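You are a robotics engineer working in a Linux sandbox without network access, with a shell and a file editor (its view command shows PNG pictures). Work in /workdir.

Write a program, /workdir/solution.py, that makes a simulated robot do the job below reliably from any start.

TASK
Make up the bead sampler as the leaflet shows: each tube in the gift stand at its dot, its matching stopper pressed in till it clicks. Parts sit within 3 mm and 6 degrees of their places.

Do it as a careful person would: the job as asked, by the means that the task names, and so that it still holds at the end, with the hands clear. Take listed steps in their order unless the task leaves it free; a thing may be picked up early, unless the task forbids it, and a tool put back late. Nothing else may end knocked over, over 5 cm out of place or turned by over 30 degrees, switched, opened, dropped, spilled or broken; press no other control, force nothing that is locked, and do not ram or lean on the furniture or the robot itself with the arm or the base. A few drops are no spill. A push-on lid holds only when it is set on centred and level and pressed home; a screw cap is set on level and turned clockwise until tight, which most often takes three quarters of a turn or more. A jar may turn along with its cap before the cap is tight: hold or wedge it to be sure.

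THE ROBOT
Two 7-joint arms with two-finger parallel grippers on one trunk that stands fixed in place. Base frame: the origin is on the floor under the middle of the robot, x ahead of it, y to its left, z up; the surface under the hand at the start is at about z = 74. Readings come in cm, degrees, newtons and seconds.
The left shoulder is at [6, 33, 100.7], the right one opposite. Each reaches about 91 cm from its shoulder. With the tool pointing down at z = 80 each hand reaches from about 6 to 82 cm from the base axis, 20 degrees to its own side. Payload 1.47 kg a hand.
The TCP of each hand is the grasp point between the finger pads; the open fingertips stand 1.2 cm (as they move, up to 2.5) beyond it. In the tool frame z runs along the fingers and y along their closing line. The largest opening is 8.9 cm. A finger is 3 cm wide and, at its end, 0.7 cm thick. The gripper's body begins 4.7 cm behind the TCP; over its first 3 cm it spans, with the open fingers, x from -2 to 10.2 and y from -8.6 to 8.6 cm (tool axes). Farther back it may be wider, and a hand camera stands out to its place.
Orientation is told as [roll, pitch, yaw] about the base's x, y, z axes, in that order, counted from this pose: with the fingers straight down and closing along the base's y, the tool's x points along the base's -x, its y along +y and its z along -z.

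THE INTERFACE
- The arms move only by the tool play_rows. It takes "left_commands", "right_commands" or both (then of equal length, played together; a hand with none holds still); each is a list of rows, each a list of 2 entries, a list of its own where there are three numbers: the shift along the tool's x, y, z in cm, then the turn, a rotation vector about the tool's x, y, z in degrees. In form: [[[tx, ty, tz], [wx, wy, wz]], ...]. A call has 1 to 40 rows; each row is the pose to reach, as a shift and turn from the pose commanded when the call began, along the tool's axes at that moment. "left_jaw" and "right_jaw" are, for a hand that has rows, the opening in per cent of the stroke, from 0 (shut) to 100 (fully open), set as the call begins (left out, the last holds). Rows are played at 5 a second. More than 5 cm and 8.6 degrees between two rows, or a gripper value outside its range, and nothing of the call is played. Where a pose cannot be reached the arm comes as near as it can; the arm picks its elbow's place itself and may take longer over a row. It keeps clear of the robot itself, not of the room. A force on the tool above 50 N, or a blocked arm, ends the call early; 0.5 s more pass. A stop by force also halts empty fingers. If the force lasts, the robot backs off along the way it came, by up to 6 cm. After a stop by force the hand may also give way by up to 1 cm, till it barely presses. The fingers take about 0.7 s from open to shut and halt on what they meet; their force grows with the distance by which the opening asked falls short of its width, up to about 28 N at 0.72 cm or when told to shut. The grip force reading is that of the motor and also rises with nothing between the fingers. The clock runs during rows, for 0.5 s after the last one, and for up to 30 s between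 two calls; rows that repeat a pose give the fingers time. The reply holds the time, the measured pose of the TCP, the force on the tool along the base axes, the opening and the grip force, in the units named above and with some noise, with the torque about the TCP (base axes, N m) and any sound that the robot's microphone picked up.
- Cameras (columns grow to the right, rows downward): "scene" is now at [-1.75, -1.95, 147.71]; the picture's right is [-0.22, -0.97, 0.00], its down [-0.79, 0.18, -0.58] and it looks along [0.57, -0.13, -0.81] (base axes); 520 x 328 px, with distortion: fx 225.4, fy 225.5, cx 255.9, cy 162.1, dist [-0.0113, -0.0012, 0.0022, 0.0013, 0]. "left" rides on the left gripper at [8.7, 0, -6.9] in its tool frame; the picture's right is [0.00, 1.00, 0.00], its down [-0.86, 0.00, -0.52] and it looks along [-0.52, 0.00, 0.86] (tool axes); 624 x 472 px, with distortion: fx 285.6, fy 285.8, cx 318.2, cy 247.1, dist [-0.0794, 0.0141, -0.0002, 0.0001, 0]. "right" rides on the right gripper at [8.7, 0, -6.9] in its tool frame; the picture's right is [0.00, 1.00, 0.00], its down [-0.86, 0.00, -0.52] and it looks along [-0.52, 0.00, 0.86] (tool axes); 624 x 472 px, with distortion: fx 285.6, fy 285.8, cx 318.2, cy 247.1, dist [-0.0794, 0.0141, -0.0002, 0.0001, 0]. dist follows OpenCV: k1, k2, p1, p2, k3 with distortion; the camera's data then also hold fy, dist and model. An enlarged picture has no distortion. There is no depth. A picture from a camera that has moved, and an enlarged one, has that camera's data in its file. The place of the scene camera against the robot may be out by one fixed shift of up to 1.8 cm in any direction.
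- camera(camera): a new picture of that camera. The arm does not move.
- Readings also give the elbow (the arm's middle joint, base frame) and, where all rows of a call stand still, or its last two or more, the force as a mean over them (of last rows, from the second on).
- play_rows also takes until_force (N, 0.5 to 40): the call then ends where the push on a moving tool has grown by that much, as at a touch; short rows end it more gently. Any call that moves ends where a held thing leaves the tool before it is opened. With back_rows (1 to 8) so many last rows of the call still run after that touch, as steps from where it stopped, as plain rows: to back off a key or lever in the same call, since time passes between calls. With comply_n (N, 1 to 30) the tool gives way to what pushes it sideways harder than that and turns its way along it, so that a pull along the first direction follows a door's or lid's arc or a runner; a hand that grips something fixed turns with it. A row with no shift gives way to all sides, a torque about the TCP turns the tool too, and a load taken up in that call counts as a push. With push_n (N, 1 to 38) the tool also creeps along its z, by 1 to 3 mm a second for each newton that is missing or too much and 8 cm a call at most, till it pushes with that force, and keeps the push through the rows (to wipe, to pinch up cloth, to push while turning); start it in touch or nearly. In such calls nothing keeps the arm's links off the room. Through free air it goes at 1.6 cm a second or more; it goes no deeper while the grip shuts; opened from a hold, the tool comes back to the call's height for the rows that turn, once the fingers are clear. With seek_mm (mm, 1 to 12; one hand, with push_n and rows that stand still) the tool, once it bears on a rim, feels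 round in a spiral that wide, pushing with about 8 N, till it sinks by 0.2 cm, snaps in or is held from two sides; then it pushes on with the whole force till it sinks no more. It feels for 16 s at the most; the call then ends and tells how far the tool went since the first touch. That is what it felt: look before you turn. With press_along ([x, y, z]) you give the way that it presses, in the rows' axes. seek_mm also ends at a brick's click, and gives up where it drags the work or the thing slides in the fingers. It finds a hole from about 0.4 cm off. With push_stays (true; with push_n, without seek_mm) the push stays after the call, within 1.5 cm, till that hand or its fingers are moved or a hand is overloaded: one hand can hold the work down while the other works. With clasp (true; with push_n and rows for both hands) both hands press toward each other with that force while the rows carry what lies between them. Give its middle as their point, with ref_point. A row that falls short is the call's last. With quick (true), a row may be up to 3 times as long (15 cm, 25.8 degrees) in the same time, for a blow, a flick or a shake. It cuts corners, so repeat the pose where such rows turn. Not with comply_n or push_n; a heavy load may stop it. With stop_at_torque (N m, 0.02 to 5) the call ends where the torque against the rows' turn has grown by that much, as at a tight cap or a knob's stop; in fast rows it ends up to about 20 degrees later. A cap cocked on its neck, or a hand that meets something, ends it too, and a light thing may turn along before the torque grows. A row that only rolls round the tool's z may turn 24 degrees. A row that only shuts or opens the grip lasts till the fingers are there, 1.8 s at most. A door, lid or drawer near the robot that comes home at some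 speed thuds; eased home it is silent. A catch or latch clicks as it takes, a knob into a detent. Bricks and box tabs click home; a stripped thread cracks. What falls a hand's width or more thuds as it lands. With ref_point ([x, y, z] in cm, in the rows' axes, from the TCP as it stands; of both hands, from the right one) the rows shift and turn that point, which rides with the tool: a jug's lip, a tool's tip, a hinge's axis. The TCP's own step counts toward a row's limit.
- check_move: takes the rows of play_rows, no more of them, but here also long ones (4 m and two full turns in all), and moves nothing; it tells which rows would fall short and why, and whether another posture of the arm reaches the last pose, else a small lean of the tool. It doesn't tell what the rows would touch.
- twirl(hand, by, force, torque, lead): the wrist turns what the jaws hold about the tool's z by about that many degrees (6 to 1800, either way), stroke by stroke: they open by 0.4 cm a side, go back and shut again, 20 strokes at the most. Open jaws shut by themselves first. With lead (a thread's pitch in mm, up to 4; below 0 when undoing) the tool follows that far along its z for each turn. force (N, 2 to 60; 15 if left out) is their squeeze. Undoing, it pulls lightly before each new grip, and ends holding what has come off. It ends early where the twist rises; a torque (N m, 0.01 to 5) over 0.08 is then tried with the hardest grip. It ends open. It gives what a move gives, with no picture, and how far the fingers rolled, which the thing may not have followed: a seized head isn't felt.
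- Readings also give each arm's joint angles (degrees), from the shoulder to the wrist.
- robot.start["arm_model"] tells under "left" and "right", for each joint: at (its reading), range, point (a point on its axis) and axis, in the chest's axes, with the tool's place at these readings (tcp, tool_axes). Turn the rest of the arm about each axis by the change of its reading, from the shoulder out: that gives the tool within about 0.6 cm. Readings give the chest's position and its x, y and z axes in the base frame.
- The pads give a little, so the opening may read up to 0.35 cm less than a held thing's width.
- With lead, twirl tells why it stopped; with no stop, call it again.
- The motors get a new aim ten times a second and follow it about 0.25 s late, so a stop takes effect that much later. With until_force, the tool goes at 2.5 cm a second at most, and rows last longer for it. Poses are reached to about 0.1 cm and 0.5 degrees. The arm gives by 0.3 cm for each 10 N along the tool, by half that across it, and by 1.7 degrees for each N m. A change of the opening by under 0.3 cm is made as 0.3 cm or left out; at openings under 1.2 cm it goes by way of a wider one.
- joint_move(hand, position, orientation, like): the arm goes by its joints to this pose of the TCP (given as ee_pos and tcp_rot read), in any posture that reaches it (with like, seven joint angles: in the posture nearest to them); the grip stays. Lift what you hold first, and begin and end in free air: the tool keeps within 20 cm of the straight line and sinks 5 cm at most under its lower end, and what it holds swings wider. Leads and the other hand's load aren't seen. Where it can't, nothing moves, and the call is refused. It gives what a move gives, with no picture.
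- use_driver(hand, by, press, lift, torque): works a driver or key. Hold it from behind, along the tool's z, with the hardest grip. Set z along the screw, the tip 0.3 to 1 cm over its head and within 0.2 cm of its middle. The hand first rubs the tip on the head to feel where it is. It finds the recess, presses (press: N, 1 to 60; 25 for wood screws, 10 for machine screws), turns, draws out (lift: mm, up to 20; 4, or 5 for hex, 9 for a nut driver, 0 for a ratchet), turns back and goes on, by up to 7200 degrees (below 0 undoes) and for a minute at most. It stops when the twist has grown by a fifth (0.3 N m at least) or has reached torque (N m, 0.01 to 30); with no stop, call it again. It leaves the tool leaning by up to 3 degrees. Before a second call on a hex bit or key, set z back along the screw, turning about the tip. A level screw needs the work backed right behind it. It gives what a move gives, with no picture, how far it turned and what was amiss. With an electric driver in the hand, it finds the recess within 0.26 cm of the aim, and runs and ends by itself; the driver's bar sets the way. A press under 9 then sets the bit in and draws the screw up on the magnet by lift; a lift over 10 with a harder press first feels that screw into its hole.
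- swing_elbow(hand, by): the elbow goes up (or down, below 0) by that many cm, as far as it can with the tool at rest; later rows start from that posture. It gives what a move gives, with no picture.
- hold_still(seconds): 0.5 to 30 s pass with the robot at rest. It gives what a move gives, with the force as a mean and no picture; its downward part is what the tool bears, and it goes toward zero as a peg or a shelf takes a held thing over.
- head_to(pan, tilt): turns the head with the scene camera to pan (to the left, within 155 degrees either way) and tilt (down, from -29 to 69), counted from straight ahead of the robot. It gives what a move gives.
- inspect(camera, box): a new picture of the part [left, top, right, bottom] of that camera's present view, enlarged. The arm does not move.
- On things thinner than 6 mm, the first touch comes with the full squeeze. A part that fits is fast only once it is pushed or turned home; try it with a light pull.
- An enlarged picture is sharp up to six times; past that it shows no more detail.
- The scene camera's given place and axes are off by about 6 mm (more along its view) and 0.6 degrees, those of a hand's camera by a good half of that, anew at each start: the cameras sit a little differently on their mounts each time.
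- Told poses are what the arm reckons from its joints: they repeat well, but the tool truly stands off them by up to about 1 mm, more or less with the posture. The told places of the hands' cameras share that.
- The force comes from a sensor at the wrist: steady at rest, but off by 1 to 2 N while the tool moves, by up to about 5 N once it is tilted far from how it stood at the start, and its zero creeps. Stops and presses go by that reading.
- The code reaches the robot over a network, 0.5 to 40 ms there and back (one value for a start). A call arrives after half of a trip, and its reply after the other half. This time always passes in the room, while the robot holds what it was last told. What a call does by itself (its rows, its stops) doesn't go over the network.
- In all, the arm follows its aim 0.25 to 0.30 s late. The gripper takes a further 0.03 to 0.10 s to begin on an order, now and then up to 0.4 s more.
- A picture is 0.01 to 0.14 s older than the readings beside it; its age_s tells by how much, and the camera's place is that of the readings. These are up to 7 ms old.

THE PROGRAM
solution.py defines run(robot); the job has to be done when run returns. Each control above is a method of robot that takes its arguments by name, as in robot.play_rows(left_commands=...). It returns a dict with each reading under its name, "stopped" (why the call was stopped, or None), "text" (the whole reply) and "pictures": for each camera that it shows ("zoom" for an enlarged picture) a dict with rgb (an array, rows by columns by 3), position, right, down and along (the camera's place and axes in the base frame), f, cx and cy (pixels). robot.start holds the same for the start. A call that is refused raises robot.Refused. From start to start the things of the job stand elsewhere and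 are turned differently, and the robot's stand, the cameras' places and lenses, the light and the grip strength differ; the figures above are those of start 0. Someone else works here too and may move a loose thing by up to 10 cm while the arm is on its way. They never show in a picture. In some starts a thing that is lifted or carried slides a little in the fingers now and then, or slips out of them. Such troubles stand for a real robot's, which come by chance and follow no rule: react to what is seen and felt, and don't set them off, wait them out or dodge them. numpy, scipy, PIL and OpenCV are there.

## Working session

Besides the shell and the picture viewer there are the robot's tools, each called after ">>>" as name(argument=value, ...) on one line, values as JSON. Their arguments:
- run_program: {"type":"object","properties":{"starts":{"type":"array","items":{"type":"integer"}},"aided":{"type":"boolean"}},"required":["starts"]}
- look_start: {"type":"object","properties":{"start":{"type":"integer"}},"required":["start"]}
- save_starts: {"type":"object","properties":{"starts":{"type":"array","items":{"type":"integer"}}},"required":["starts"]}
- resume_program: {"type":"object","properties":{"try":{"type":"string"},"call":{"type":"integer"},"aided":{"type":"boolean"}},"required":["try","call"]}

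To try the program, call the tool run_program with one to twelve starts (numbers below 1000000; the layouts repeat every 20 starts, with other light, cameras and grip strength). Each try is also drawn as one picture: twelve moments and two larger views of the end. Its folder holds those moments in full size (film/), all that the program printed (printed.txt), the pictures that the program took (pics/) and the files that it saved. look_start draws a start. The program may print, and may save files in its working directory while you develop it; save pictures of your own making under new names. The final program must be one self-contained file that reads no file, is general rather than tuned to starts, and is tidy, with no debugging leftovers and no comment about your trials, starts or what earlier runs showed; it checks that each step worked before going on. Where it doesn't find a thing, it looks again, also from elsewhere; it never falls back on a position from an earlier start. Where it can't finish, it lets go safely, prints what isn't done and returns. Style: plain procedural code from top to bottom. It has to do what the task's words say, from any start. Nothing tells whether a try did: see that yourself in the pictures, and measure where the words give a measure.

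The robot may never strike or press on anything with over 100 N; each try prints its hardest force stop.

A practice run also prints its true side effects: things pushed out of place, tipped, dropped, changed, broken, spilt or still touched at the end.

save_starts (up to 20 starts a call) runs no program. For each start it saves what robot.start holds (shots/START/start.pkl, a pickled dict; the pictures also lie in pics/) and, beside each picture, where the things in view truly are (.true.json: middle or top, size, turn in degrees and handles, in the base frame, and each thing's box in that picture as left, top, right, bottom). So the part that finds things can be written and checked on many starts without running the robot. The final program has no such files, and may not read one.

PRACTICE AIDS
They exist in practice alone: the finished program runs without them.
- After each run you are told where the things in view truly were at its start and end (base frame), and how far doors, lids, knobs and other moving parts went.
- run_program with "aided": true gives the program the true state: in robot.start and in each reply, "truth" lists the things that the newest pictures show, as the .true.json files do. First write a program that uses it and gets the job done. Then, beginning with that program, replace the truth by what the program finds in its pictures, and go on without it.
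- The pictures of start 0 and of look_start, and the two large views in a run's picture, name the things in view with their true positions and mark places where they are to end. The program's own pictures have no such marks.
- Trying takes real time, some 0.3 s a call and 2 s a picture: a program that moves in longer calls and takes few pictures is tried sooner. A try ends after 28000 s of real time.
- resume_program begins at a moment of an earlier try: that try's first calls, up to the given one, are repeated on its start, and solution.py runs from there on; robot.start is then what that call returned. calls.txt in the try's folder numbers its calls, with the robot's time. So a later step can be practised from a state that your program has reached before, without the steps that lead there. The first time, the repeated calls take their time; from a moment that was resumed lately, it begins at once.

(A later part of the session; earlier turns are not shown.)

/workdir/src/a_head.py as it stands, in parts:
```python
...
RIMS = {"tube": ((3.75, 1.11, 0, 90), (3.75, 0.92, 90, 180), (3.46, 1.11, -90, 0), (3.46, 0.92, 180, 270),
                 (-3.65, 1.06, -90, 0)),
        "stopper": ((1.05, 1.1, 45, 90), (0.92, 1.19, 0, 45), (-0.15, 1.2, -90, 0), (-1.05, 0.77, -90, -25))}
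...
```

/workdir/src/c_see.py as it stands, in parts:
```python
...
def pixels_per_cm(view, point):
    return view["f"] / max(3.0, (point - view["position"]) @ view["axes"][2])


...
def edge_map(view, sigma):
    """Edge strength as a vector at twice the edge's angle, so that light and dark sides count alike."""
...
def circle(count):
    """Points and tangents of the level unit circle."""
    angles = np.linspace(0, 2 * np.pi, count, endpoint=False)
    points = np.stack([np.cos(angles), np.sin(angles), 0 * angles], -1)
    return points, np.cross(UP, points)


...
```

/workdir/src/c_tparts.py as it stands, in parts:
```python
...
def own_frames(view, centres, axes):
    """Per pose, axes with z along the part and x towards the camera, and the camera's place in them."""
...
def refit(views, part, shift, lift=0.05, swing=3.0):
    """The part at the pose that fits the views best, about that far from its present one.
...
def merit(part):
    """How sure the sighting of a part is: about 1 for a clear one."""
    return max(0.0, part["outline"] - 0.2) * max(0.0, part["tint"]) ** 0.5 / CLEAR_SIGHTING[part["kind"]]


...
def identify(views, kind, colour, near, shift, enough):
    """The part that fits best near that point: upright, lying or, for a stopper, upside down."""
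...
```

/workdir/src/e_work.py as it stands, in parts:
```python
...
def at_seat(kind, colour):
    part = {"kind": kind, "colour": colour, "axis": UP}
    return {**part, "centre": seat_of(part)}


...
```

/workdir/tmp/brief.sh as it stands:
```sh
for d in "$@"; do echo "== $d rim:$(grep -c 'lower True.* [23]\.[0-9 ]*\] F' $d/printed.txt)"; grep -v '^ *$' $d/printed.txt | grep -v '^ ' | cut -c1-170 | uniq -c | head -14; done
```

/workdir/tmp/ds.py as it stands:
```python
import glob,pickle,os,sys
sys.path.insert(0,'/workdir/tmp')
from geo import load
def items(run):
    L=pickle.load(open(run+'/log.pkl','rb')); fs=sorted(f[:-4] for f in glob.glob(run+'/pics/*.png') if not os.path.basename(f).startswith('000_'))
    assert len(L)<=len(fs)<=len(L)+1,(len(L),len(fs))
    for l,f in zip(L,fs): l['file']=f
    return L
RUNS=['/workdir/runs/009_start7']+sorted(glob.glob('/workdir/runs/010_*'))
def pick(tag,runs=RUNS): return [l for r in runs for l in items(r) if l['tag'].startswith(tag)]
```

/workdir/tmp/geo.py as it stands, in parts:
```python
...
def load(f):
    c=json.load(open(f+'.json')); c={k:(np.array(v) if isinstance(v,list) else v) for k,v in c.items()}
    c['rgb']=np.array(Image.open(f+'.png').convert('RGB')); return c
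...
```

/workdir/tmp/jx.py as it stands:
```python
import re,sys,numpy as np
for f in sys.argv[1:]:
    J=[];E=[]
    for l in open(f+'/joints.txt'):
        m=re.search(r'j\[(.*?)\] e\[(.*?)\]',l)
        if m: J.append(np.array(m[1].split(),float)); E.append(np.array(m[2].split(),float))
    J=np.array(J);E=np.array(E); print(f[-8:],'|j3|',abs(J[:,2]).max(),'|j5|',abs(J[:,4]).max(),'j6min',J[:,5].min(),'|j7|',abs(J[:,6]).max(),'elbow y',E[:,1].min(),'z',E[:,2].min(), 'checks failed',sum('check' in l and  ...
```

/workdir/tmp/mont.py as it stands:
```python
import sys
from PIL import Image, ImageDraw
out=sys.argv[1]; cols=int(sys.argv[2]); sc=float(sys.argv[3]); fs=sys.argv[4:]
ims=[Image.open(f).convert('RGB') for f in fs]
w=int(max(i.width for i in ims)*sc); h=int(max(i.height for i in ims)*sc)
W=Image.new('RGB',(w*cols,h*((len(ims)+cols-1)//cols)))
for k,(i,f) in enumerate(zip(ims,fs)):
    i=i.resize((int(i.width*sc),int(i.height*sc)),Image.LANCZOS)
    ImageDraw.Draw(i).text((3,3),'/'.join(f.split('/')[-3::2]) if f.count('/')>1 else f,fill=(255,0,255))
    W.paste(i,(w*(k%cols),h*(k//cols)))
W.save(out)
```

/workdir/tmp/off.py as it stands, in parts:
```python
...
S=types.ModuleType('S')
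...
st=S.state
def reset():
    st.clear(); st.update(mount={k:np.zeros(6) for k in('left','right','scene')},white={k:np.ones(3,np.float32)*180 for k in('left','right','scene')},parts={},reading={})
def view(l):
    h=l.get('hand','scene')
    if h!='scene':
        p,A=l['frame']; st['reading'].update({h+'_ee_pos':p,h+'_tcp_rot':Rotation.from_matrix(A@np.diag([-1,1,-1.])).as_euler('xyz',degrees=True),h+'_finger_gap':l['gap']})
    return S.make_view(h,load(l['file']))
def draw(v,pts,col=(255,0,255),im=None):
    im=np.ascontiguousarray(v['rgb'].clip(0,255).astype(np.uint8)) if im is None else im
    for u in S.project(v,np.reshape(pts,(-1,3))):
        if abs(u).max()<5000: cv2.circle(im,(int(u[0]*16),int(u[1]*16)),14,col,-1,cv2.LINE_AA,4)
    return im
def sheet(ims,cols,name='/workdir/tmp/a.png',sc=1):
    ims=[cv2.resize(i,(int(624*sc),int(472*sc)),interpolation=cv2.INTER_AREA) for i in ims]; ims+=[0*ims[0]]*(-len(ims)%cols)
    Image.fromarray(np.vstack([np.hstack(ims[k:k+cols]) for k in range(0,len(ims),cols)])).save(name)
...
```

>>> run_program(starts=[103,104,105,106,108,110,111,112,113,114,116,117])

```text
start 103: the program ran to its end; ended at 681 s after 351 calls; force stops 0; side effects: none; picture: runs/019_start103/film.png
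truly, at the start (base frame, cm): red bead tube middle [51.5, 21.5, 79.2], turned -90.0 degrees; orange bead tube middle [33.8, 26.8, 78.9], turned 175.0 degrees; yellow bead tube middle [32.5, 21.0, 78.9], turned 11.0 degrees; green bead tube middle [51.5, 16.0, 79.2], turned -90.0 degrees; blue bead tube middle [53.8, 30.3, 78.9], turned -100.0 degrees; red stopper middle [34.4, -27.7, 76.2], turned 0.0 degrees; orange stopper middle [51.0, -20.0, 76.2], turned -90.0 degrees; yellow stopper middle [47.0, -25.0, 76.2], turned -90.0 degrees; green stopper middle [49.1, -33.5, 76.2], turned -80.0 degrees; blue stopper middle [37.4, -12.5, 76.2], turned 79.0 degrees; walnut gift stand middle [47.5, -2.0, 77.0], turned -90.0 degrees; cream project board middle [45.0, -2.0, 75.8], turned -90.0 degrees; leaflet middle [71.8, -13.5, 87.3], turned -89.0 degrees
truly, at the end (base frame, cm): red bead tube middle [48.0, 6.3, 79.7], turned -90.0 degrees; orange bead tube middle [48.0, 2.1, 79.7], turned 175.0 degrees; yellow bead tube middle [48.0, -2.1, 79.7], turned 11.0 degrees; green bead tube middle [48.0, -6.3, 79.7], turned -90.0 degrees; blue bead tube middle [47.9, -10.5, 79.7], turned -100.0 degrees; red stopper middle [48.0, 6.3, 83.7], turned 0.0 degrees; orange stopper middle [48.0, 2.1, 83.7], turned -90.0 degrees; yellow stopper middle [48.0, -2.1, 83.7], turned -91.0 degrees; green stopper middle [48.0, -6.3, 83.7], turned -80.0 degrees; blue stopper middle [47.9, -10.5, 83.7], turned 79.0 degrees

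start 104: the simulator could not run this start; take another

start 105: the simulator could not run this start; take another

start 106: the simulator could not run this start; take another

start 108: the program ran to its end; ended at 502 s after 277 calls; force stops 0; side effects: none; picture: runs/019_start108/film.png
truly, at the start (base frame, cm): red bead tube middle [61.5, 26.5, 79.2], turned -90.0 degrees; orange bead tube middle [53.0, 29.2, 79.2], turned -90.0 degrees; yellow bead tube middle [45.5, 25.1, 78.9], turned 90.0 degrees; green bead tube middle [61.5, 21.0, 79.2], turned -90.0 degrees; blue bead tube middle [61.5, 32.0, 79.2], turned -90.0 degrees; red stopper middle [49.3, -29.3, 76.2], turned 31.0 degrees; orange stopper middle [55.4, -13.6, 76.2], turned -59.0 degrees; yellow stopper middle [57.0, -20.0, 76.2], turned -90.0 degrees; green stopper middle [59.9, -34.4, 75.0], turned -16.0 degrees; blue stopper middle [48.6, -16.1, 76.2], turned -173.0 degrees; walnut gift stand middle [57.5, 3.0, 77.0], turned -90.0 degrees; cream project board middle [55.0, 3.0, 75.8], turned -90.0 degrees
truly, at the end (base frame, cm): red bead tube middle [57.9, 11.3, 79.7], turned -90.0 degrees; orange bead tube middle [57.9, 7.1, 79.7], turned -90.0 degrees; yellow bead tube middle [57.9, 2.9, 79.7], turned 89.0 degrees; green bead tube middle [57.9, -1.3, 79.7], turned -89.0 degrees; blue bead tube middle [57.9, -5.5, 79.7], turned -90.0 degrees; red stopper middle [57.9, 11.3, 83.7], turned 30.0 degrees; orange stopper middle [57.9, 7.1, 83.7], turned -60.0 degrees; yellow stopper middle [57.9, 2.9, 83.7], turned -90.0 degrees; green stopper middle [57.9, -1.3, 83.7], turned -15.0 degrees; blue stopper middle [57.9, -5.5, 83.7], turned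 -172.0 degrees

start 110: the program ran to its end; ended at 552 s after 290 calls; force stops 0; side effects: none; picture: runs/019_start110/film.png
truly, at the start (base frame, cm): red bead tube middle [69.6, 21.6, 78.9], turned 130.0 degrees; orange bead tube middle [57.1, 25.6, 78.9], turned 101.0 degrees; yellow bead tube middle [61.3, 11.8, 78.9], turned -11.0 degrees; green bead tube middle [69.8, 16.4, 78.9], turned 75.0 degrees; blue bead tube middle [65.6, 28.3, 77.7], turned 141.0 degrees; red stopper middle [60.1, -39.1, 76.2], turned -163.0 degrees; orange stopper middle [69.3, -26.1, 76.2], turned 66.0 degrees; yellow stopper middle [62.0, -30.0, 76.2], turned -90.0 degrees; green stopper middle [69.6, -32.6, 76.2], turned -73.0 degrees; blue stopper middle [51.4, -20.6, 76.2], turned 87.0 degrees; walnut gift stand middle [62.5, -7.0, 77.0], turned -90.0 degrees; cream project board middle [60.0, -7.0, 75.8], turned -90.0 degrees
truly, at the end (base frame, cm): red bead tube middle [62.9, 1.3, 79.7], turned 129.0 degrees; orange bead tube middle [62.9, -2.9, 79.7], turned 101.0 degrees; yellow bead tube middle [62.9, -7.1, 79.7], turned 4.0 degrees; green bead tube middle [63.0, -11.3, 79.7], turned 75.0 degrees; blue bead tube middle [63.0, -15.5, 79.7], turned 170.0 degrees; red stopper middle [62.9, 1.3, 83.7], turned -148.0 degrees; orange stopper middle [62.9, -2.9, 83.7], turned 66.0 degrees; yellow stopper middle [62.9, -7.1, 83.7], turned -89.0 degrees; green stopper middle [63.0, -11.3, 83.7], turned -73.0 degrees; blue stopper middle [63.0, -15.5, 83.7], turned 87.0 degrees

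start 111: the simulator could not run this start; take another

start 112: the simulator could not run this start; take another

start 113: the program did not end by itself; ended at 146 s after 37 calls; force stops 0; side effects: none; picture: runs/019_start113/film.png
truly, at the start (base frame, cm): red bead tube middle [64.6, 14.7, 78.9], turned -179.0 degrees; orange bead tube middle [53.7, 19.9, 78.9], turned 139.0 degrees; yellow bead tube middle [48.9, 10.5, 78.9], turned 115.0 degrees; green bead tube middle [57.9, 6.5, 78.9], turned 110.0 degrees; blue bead tube middle [64.2, 20.7, 78.9], turned -139.0 degrees; red stopper middle [44.4, -42.4, 76.2], turned 138.0 degrees; orange stopper middle [57.5, -26.9, 76.2], turned -176.0 degrees; yellow stopper middle [57.0, -35.0, 76.2], turned -90.0 degrees; green stopper middle [62.3, -41.5, 76.2], turned -102.0 degrees; blue stopper middle [45.6, -24.7, 76.2], turned 94.0 degrees; cream project board middle [55.0, -12.0, 75.8], turned -90.0 degrees; walnut gift stand middle [57.5, -12.0, 77.0], turned -90.0 degrees
truly, at the end (base frame, cm): red bead tube middle [64.6, 14.7, 78.9], turned -179.0 degrees; orange bead tube middle [53.7, 19.9, 78.9], turned 139.0 degrees; yellow bead tube middle [48.9, 10.5, 78.9], turned 115.0 degrees; green bead tube middle [57.9, 6.5, 78.9], turned 110.0 degrees; blue bead tube middle [64.2, 20.7, 78.9], turned -139.0 degrees; red stopper middle [44.4, -42.4, 76.2], turned 138.0 degrees; orange stopper middle [57.5, -26.9, 76.2], turned -176.0 degrees; yellow stopper middle [57.0, -35.0, 76.2], turned -90.0 degrees; green stopper middle [62.3, -41.5, 76.2], turned -102.0 degrees; blue stopper middle [45.6, -24.7, 76.2], turned 94.0 degrees; cream project board middle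 [55.0, -12.0, 75.8], turned -90.0 degrees; walnut gift stand middle [57.5, -12.0, 77.0], turned -90.0 degrees; leaflet middle [86.5, -7.7, 87.3], turned -84.0 degrees
  #3 5s find_workplace (array([ 54.79, -10.62,   0.42]), array([77.55, -6.94,  5.64])) [40.8]
  #11 19s find_stand (array([ 57.86, -12.57,  -0.18]), 'roygb') [1.1]
  #17 32s calibrate (array([ 0.64,  0.09,  0.23, -0.08,  0.06,  0.18]), array([ 57.65, -11.9 ,   0.44])) [0.5]
  #27 52s find_stand (array([ 57.52, -11.64,   0.66]), 'roygb') [0.8]
  #33 123s calibrate (array([-0.3 ,  0.07,  0.24,  0.18, -0.25, -0.22]), array([ 57.64, -11.94,  -0.02])) [0.5]
  #33 123s search_views red stopper [ 44.49 -42.38  76.16] ax[0. 0. 1.] o0.90 t0.90 m1.14 [0.4]
  #33 123s search_views orange stopper [ 57.64 -26.84  76.19] ax[0. 0. 1.] o0.90 t0.89 m1.15 [0.4]
  #33 123s search_views yellow stopper [ 57.09 -34.95  76.25] ax[0. 0. 1.] o0.90 t0.91 m1.16 [0.4]
  #33 123s search_views green stopper [ 62.41 -41.5   76.15] ax[0. 0. 1.] o0.84 t0.78 m0.97 [0.4]
  #33 123s search_views blue stopper [ 45.67 -24.65  76.22] ax[0. 0. 1.] o0.92 t0.93 m1.20 [0.4]
  #33 123s search_views red tube [64.89 14.92 78.84] ax[0. 0. 1.] o0.60 t0.20 m0.54 [5.7]
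  #33 123s search_views orange tube [53.68 20.07 78.96] ax[0. 0. 1.] o0.79 t0.27 m0.94 [0.4]
  #33 123s search_views yellow tube [48.86 10.62 78.9 ] ax[0. 0. 1.] o0.80 t0.31 m1.01 [0.4]
  #33 123s search_views green tube [57.98  6.57 79.02] ax[0. 0. 1.] o0.74 t0.29 m0.88 [0.4]
  #33 123s search_views blue tube [64.24 20.93 78.99] ax[0. 0. 1.] o0.75 t0.28 m0.88 [0.4]

start 114: the program ran to its end; ended at 1011 s after 509 calls; force stops 0; side effects: none; picture: runs/019_start114/film.png
truly, at the start (base frame, cm): red bead tube middle [64.7, 23.0, 78.9], turned -89.0 degrees; orange bead tube middle [52.9, 28.4, 78.9], turned 105.0 degrees; yellow bead tube middle [44.2, 21.1, 78.9], turned -32.0 degrees; green bead tube middle [61.5, 16.0, 79.2], turned -90.0 degrees; blue bead tube middle [61.0, 31.2, 78.9], turned 89.0 degrees; red stopper middle [55.3, -31.1, 76.2], turned 8.0 degrees; orange stopper middle [64.0, -13.3, 76.2], turned -94.0 degrees; yellow stopper middle [57.6, -22.4, 76.2], turned -49.0 degrees; green stopper middle [62.2, -27.7, 76.2], turned -93.0 degrees; blue stopper middle [50.6, -11.3, 76.2], turned 107.0 degrees; cream project board middle [55.0, -2.0, 75.8], turned -90.0 degrees; walnut gift stand middle [57.5, -2.0, 77.0], turned -90.0 degrees
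truly, at the end (base frame, cm): red bead tube middle [58.0, 6.4, 79.7], turned -90.0 degrees; orange bead tube middle [58.0, 2.2, 79.7], turned 104.0 degrees; yellow bead tube middle [58.0, -2.0, 79.7], turned -33.0 degrees; green bead tube middle [58.0, -6.3, 79.7], turned -90.0 degrees; blue bead tube middle [58.1, -10.5, 79.7], turned 89.0 degrees; red stopper middle [58.0, 6.4, 83.7], turned 8.0 degrees; orange stopper middle [58.0, 2.2, 83.7], turned 10.0 degrees; yellow stopper middle [58.0, -2.0, 83.7], turned -48.0 degrees; green stopper middle [58.0, -6.3, 83.7], turned -93.0 degrees; blue stopper middle [50.6, -11.3, 76.2], turned 107.0 degrees

start 116: the simulator could not run this start; take another

start 117: the simulator could not run this start; take another
```

```bash
cd /workdir && sh tmp/brief.sh runs/019_*; python3 tmp/jx.py runs/019_*
```

```text
== runs/019_start103 rim:2
      1 The green tube: it is not seen in its seat.
      1 The green stopper is not to be found.
      1 The bead sampler is made up.
      1 cpu 162
== runs/019_start104 rim:0
== runs/019_start105 rim:0
== runs/019_start106 rim:0
== runs/019_start108 rim:2
      1 The bead sampler is made up.
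      1 cpu 151
== runs/019_start110 rim:1
      1 The red stopper: it is no longer where it was.
      1 The bead sampler is made up.
      1 cpu 171
== runs/019_start111 rim:0
== runs/019_start112 rim:0
== runs/019_start113 rim:0
== runs/019_start114 rim:1
     20 The blue stopper: it is not between the fingers.
      1 Not done: blue stopper.
      1 cpu 247
== runs/019_start116 rim:0
== runs/019_start117 rim:0
start103 |j3| 141.0 |j5| 42.0 j6min 27.0 |j7| 148.0 elbow y -39.0 z 114.0 checks failed 0
Traceback (most recent call last):
  File "/workdir/tmp/jx.py", line 4, in <module>
    for l in open(f+'/joints.txt'):
             ~~~~^^^^^^^^^^^^^^^^^
FileNotFoundError: [Errno 2] No such file or directory: 'runs/019_start104/joints.txt'
```

```bash
cd /workdir && free -m; nproc; cat /sys/fs/cgroup/memory.max /sys/fs/cgroup/memory.peak /sys/fs/cgroup/memory.events /sys/fs/cgroup/cpu.max 2>/dev/null; df -h /workdir /tmp | cat; ls -la runs/019_start104 runs/019_start113 runs/019_start116; cat runs/019_start104/printed.txt | head; cat runs/019_start104/calls.txt | tail -3; tail -4 runs/019_start113/calls.txt; ps aux --sort=-rss | head -5 | cut -c1-200
```

```text
               total        used        free      shared  buff/cache   available
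Mem:            3984         349        3550          13         307        3635
Swap:              0           0           0
2
Filesystem      Size  Used Avail Use% Mounted on
/dev/vda        252G  2.4G   79G   3% /
/dev/vda        252G  2.4G   79G   3% /
runs/019_start104:
total 92
drwxr-xr-x  4 agent agent  4096 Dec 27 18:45 .
drwxr-xr-x 42 agent agent  4096 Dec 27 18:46 ..
drwxr-xr-x  2 agent agent  4096 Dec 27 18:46 .link
drwxr-xr-x  2 agent agent  4096 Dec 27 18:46 pics
-rw-r--r--  1 agent agent   828 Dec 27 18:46 printed.txt
-rw-r--r--  1 agent agent 71514 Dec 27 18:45 solution.py

runs/019_start113:
total 1592
drwxr-xr-x  4 agent agent    4096 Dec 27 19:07 .
drwxr-xr-x 42 agent agent    4096 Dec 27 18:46 ..
-rw-r--r--  1 agent agent     693 Jan  1  1970 calls.txt
drwxr-xr-x  2 agent agent    4096 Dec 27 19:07 film
-rw-r--r--  1 agent agent 1528902 Jan  1  1970 film.png
drwxr-xr-x  2 agent agent    4096 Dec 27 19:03 pics
-rw-r--r--  1 agent agent    1405 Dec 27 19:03 printed.txt
-rw-r--r--  1 agent agent   71514 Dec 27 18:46 solution.py

runs/019_start116:
total 92
drwxr-xr-x  4 agent agent  4096 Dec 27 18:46 .
drwxr-xr-x 42 agent agent  4096 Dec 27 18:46 ..
drwxr-xr-x  2 agent agent  4096 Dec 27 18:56 .link
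drwxr-xr-x  2 agent agent  4096 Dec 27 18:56 pics
-rw-r--r--  1 agent agent   454 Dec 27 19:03 printed.txt
-rw-r--r--  1 agent agent 71514 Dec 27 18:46 solution.py
  #3 4s find_workplace (array([56.32, -6.37,  0.76]), array([79.06, -5.19,  0.61])) [0.1]
  #11 16s find_stand (array([57.31, -7.19, -0.47]), 'roygb') [1.0]
  #17 27s calibrate (array([ 0.17,  0.16, -0.27,  0.31,  0.  ,  0.05]), array([57.53, -6.99, -0.01])) [0.5]
  #27 44s find_stand (array([57.55, -6.9 ,  0.15]), 'roygb') [1.0]
  #33 55s calibrate (array([ 0.02, -0.09,  0.37,  0.25, -0.1 , -0.03]), array([57.64, -7.07, -0.  ])) [0.5]
  #33 55s search_views red stopper [ 46.96 -35.33  76.18] ax[0. 0. 1.] o0.84 t0.92 m1.06 [0.5]
  #33 55s search_views orange stopper [ 60.68 -26.34  76.09] ax[0. 0. 1.] o0.84 t0.91 m1.06 [0.4]
  #33 55s search_views yellow stopper [ 57.04 -30.05  75.99] ax[0. 0. 1.] o0.86 t0.94 m1.10 [0.4]
  #33 55s search_views green stopper [ 59.42 -39.38  76.09] ax[0. 0. 1.] o0.77 t0.85 m0.90 [0.4]
34 140.6 s play_rows
35 141.8 s joint_move
36 145.4 s play_rows
37 145.7 s inspect
USER       PID %CPU %MEM    VSZ   RSS TTY      STAT START   TIME COMMAND
root         1  0.6  0.3  65488 13604 ?        S<Ll 17:02   0:54 /process_api --firecracker-init --addr 0.0.0.0:2024 --max-ws-buffer-size 32768 --block-local-connections --log-vsock-port 5002 --contro
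agent     3184  0.0  0.1   7112  4236 ?        R    19:18   0:00 ps aux --sort=-rss
agent      446  0.0  0.0   6032  3524 ?        Ss   17:02   0:00 bash /dev/fd/3cat: runs/019_start104/calls.txt: No such file or directory
```

```bash
cd /workdir && grep -v '^ *$' runs/019_start103/printed.txt | grep -B12 -A8 -E 'not seen in its seat' | cut -c1-200; grep -v '^ *$' runs/019_start103/printed.txt | grep -B14 -A3 -E 'not to be found' | cut -c1-200;  grep -v '^ *$' runs/019_start114/printed.txt | grep -B6 -A7 -m1 -E 'not between' | cut -c1-200
```

```text
  #48 88s see_opening [0.14 0.02 0.  ] [0.0]
  #51 125s lower True [-0.03 -0.06  0.52] F[0.4 0.3 0.2] [0.0]
  #54 128s refit seat_part blue tube [ 48.01 -10.33  79.74] ax[0. 0. 1.] o0.76 t0.55 m1.26 [0.1]
  #58 134s look_into green tube [51.51 16.18 79.28] ax[0. 0. 1.] o0.77 t0.42 m1.12 [0.3]
  #59 134s plan_to_seat (left, ([51.51 16.18 82.88], 90.00, 0.00), ([47.97 -6.05 83.35], 90.00, 0.00)) [1.5]
  #61 140s refit pick_up green tube [51.45 16.1  79.28] ax[0. 0. 1.] o0.73 t0.43 m1.05 [0.1]
  #63 145s lower False [ 0.01 -0.03  0.05] F[0.3 0.5 0.4] [0.0]
  #64 145s fit_hold [-0.02  3.65 -0.1 ] -> [-0.45  3.62  8.52] y0.05 o0.64 [0.2]
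  #67 151s fit_hold [-0.02  3.65 -0.1 ] -> [-0.07  3.64  0.59] y0.06 o0.81 [0.2]
  #67 151s see_opening [0.07 0.   0.  ] [0.0]
  #70 218s lower True [ 0.08 -0.01  0.54] F[0.7 1.3 0.7] [0.0]
  #73 221s refit seat_part green tube [48.05 -5.98 79.65] ax[0. 0. 1.] o0.45 t0.51 m0.55 [0.1]
The green tube: it is not seen in its seat.
  #80 234s look_into green tube [48.02 -6.12 79.89] ax[0. 0. 1.] o0.55 t0.47 m0.72 [0.3]
  #86 245s look_into yellow tube [32.52 21.14 78.98] ax[0. 0. 1.] o0.79 t0.59 m1.37 [0.3]
  #87 245s plan_to_seat (left, ([32.52 21.14 82.58], 90.00, 0.00), ([48.01 -1.85 83.35], 90.00, 0.00)) [1.0]
  #89 249s refit pick_up yellow tube [32.46 21.06 79.  ] ax[0. 0. 1.] o0.75 t0.54 m1.22 [0.1]
  #91 253s lower False [-0.12 -0.08 -0.05] F[0.2 0.3 0.1] [0.0]
  #92 253s fit_hold [-0.09  3.55  0.2 ] -> [-0.16  3.59  1.07] y-0.06 o0.81 [0.2]
  #95 259s fit_hold [-0.09  3.55  0.2 ] -> [-0.13  3.63  0.5 ] y0.08 o0.82 [0.2]
  #95 259s see_opening [ 0.07 -0.03  0.  ] [0.0]
  #219 457s lower True [0.03 0.03 0.63] F[ 0.2 -0.8  0.3] [0.0]
      #220 heard: snap
  #224 464s press True [48.07 -2.   85.88] F[1.5 0.9 1.8] [0.0]
  #227 467s refit seat_part yellow stopper [48.   -1.98 83.65] ax[0. 0. 1.] o0.84 t0.96 m1.09 [0.1]
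  #231 473s look_into None [1.3]
  #237 483s search_views green stopper [ 49.17 -33.39  76.31] ax[0. 0. 1.] o0.87 t0.89 m1.09 [0.3]
  #241 489s look_into None [1.3]
  #241 489s search_views green stopper [50.16 -1.07 76.12] ax[-0.3  -0.45  0.84] o0.93 t0.13 m0.46 [0.5]
  #247 502s look_into None [1.3]
  #247 502s search_views None [0.5]
  #255 516s search_views None [0.1]
  #265 533s search_views None [1.7]
  #273 549s search_views None [2.0]
  #283 568s search_views None [0.1]
The green stopper is not to be found.
  #289 580s look_into blue stopper [ 37.43 -12.37  76.32] ax[0. 0. 1.] o0.61 t0.98 m0.70 [1.3]
  #290 580s plan_to_seat (right, ([ 37.43 -12.37  78.57], -90.00, 0.00), ([ 47.93 -10.25  85.9 ], -90.00, 0.00)) [1.2]
  #292 585s refit pick_up blue stopper [ 37.42 -12.36  76.33] ax[0. 0. 1.] o0.82 t0.98 m1.06 [0.1]
  #239 453s refit seat_part green stopper [58.   -6.3  83.71] ax[0. 0. 1.] o0.81 t0.97 m1.04 [0.1]
  #243 458s look_into blue stopper [ 50.67 -11.32  76.36] ax[0. 0. 1.] o0.81 t0.98 m1.04 [0.3]
  #244 458s plan_to_seat (right, ([ 50.67 -11.32  78.61], -180.00, 0.00), ([ 58.06 -10.42  85.9 ], -90.00, 0.00)) [3.2]
  #246 467s refit pick_up blue stopper [ 50.69 -11.34  76.36] ax[0. 0. 1.] o0.85 t0.97 m1.10 [0.1]
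  #248 472s lower False [-0.05  0.02  0.02] F[-0.7  0.   0.5] [0.0]
  #249 472s fit_hold [0.05 2.27 0.1 ] -> [-0.07  2.4   0.86] y0.03 o0.29 [0.2]
The blue stopper: it is not between the fingers.
  #256 485s look_into blue stopper [ 50.68 -11.32  76.35] ax[0. 0. 1.] o0.80 t0.98 m1.02 [0.3]
  #257 485s plan_to_seat (right, ([ 50.68 -11.32  78.6 ], -180.00, 0.00), ([ 58.06 -10.42  85.9 ], -90.00, 0.00)) [3.2]
  #259 494s refit pick_up blue stopper [ 50.74 -11.35  76.35] ax[0. 0. 1.] o0.84 t0.97 m1.09 [0.1]
  #261 499s lower False [ 0.02 -0.06  0.06] F[-0.6 -0.1  0.4] [0.0]
  #262 499s fit_hold [-0.02  2.31  0.  ] -> [-0.05  2.32  0.88] y-0.09 o0.29 [0.2]
The blue stopper: it is not between the fingers.
  #269 512s look_into blue stopper [ 50.68 -11.3   76.36] ax[0. 0. 1.] o0.81 t0.98 m1.04 [0.3]
```

```bash
cd /workdir && cat > tmp/pic.py <<'E'
# pic.py run:call ... -> montage of the pictures taken in those calls
import sys,glob,pickle,subprocess,os
def files(run):
    L=pickle.load(open(f'/workdir/runs/{run}/log.pkl','rb'))
    F=[f for f in sorted(glob.glob(f'/workdir/runs/{run}/pics/*.png')) if not os.path.basename(f).startswith('000')]
    F.sort(key=lambda f:int(os.path.basename(f).split('_')[0]))
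    assert len(F)==len(L),(len(F),len(L))
    for l,f in zip(L,F): l['file']=f
    return L
if __name__=='__main__':
    fs=[]
    for a in sys.argv[3:]:
        run,ns=a.split(':'); L={l['n']:l['file'] for l in files(run)}
        fs+=[L[int(n)] for n in ns.split(',')]
    subprocess.run(['python3','/workdir/tmp/mont.py','/workdir/tmp/a.png',sys.argv[1],sys.argv[2]]+fs)
E
python3 tmp/pic.py 3 0.7 019_start103:73,229,231,239,241 019_start114:249; cat tmp/geo.py | head -20
```

```text
import json, numpy as np, cv2
from PIL import Image
def load(f):
    c=json.load(open(f+'.json')); c={k:(np.array(v) if isinstance(v,list) else v) for k,v in c.items()}
    c['rgb']=np.array(Image.open(f+'.png').convert('RGB')); return c
def K(c): return np.array([[c['f'],0,c['cx']],[0,c.get('fy',c['f']),c['cy']],[0,0,1.]])
def rays(c,uv):
    uv=np.array(uv,float).reshape(-1,1,2)
    n=cv2.undistortPoints(uv,K(c),np.array(c.get('dist',np.zeros(5)),float)).reshape(-1,2)
    return n[:,:1]*c['right']+n[:,1:]*c['down']+c['along']
def onz(c,uv,z):
    d=rays(c,uv); t=(z-c['position'][2])/d[:,2]; return c['position']+d*t[:,None]
def proj(c,P):
    P=np.array(P,float); sh=P.shape[:-1]; q=(P.reshape(-1,3)-c['position'])@np.array([c['right'],c['down'],c['along']]).T
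    x=q[:,0]/q[:,2]; y=q[:,1]/q[:,2]; k1,k2,p1,p2,k3=c.get('dist',np.zeros(5)); r=x*x+y*y
    g=1+k1*r+k2*r*r+k3*r**3
    u=x*g+2*p1*x*y+p2*(r+2*x*x); v=y*g+p1*(r+2*y*y)+2*p2*x*y
    return np.stack([u*c['f']+c['cx'],v*c.get('fy',c['f'])+c['cy']],1).reshape(*sh,2)
def ortho(c,z,x0,x1,y0,y1,ppc):
    xs=x1-np.arange(int((x1-x0)*ppc))/ppc; ys=y1-np.arange(int((y1-y0)*ppc))/ppc
```

View /workdir/tmp/a.png

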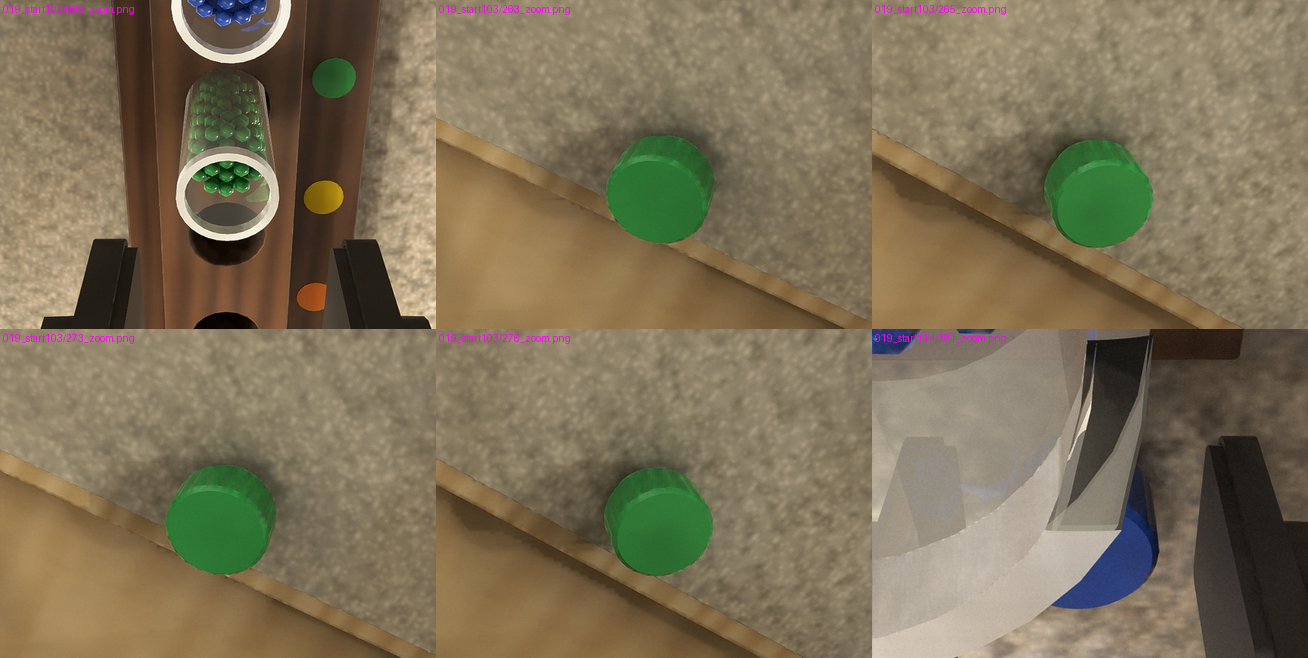

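```bash
cd /workdir && cat > tmp/rep.py <<'E'
from off import *
from pic import files
_C={}
def get(run,n):
    if run not in _C: _C[run]={l['n']:l for l in files(run)}
    l=_C[run][n]; reset(); st.update(l['state']); st['reading']={}
    return view({**l,'file':l['file'][:-4]})
def d(x): return f"{x['colour']} {x['kind']} {x['centre']} ax{x['axis']} o{x.get('outline',0):.2f} t{x.get('tint',0):.2f} m{S.merit(x) if 'tint' in x else 0:.2f}"
def outline(v,p):
    ring,_=S.circle(28); fr,_=S.own_frames(v,p['centre'][None],p['axis'][None])
    return draw(v,np.vstack([p['centre']+(r*ring+h*S.UP)@fr[0] for h,r,*_ in S.RIMS[p['kind']]]))
E
cat > tmp/t11.py <<'E'
from rep import *
V=[get('019_start103',n) for n in (229,231)]
p=st['parts']['stopper','green']; print(d(p),[S.pixels_per_cm(v,p['centre']) for v in V])
a=S.refit(V,p,0.4,0.3,8.); print(d(a))
b=S.identify(V,'stopper','green',p['centre'],0.8,9.); print(d(b))
ims=[outline(v,a) for v in V]
for v in V:
    e,_=S.edge_map(v,0.02*S.pixels_per_cm(v,p['centre'])); ims.append(np.dstack([(np.linalg.norm(e,axis=2)*400).clip(0,255).astype(np.uint8)]*3))
v=get('019_start103',73); p=S.at_seat('tube','green'); a=S.refit([v],p,0.2,0.05); print(d(a)); ims.append(outline(v,a))
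e,_=S.edge_map(v,0.02*S.pixels_per_cm(v,p['centre'])); ims.append(np.dstack([(np.linalg.norm(e,axis=2)*400).clip(0,255).astype(np.uint8)]*3))
sheet(ims,3,sc=0.7)
E
cd tmp && python3 t11.py
```

```text
green stopper [ 49.07 -33.45  76.3 ] ax[0. 0. 1.] o0.81 t0.83 m0.95 [np.float64(57.85060033262399), np.float64(57.561410992922895)]
green stopper [ 49.17 -33.41  76.31] ax[0. 0. 1.] o0.54 t0.97 m0.58
green stopper [ 49.18 -33.45  76.29] ax[0. 0. 1.] o0.57 t0.97 m0.64
green tube [48.05 -5.98 79.65] ax[0. 0. 1.] o0.45 t0.51 m0.55
```

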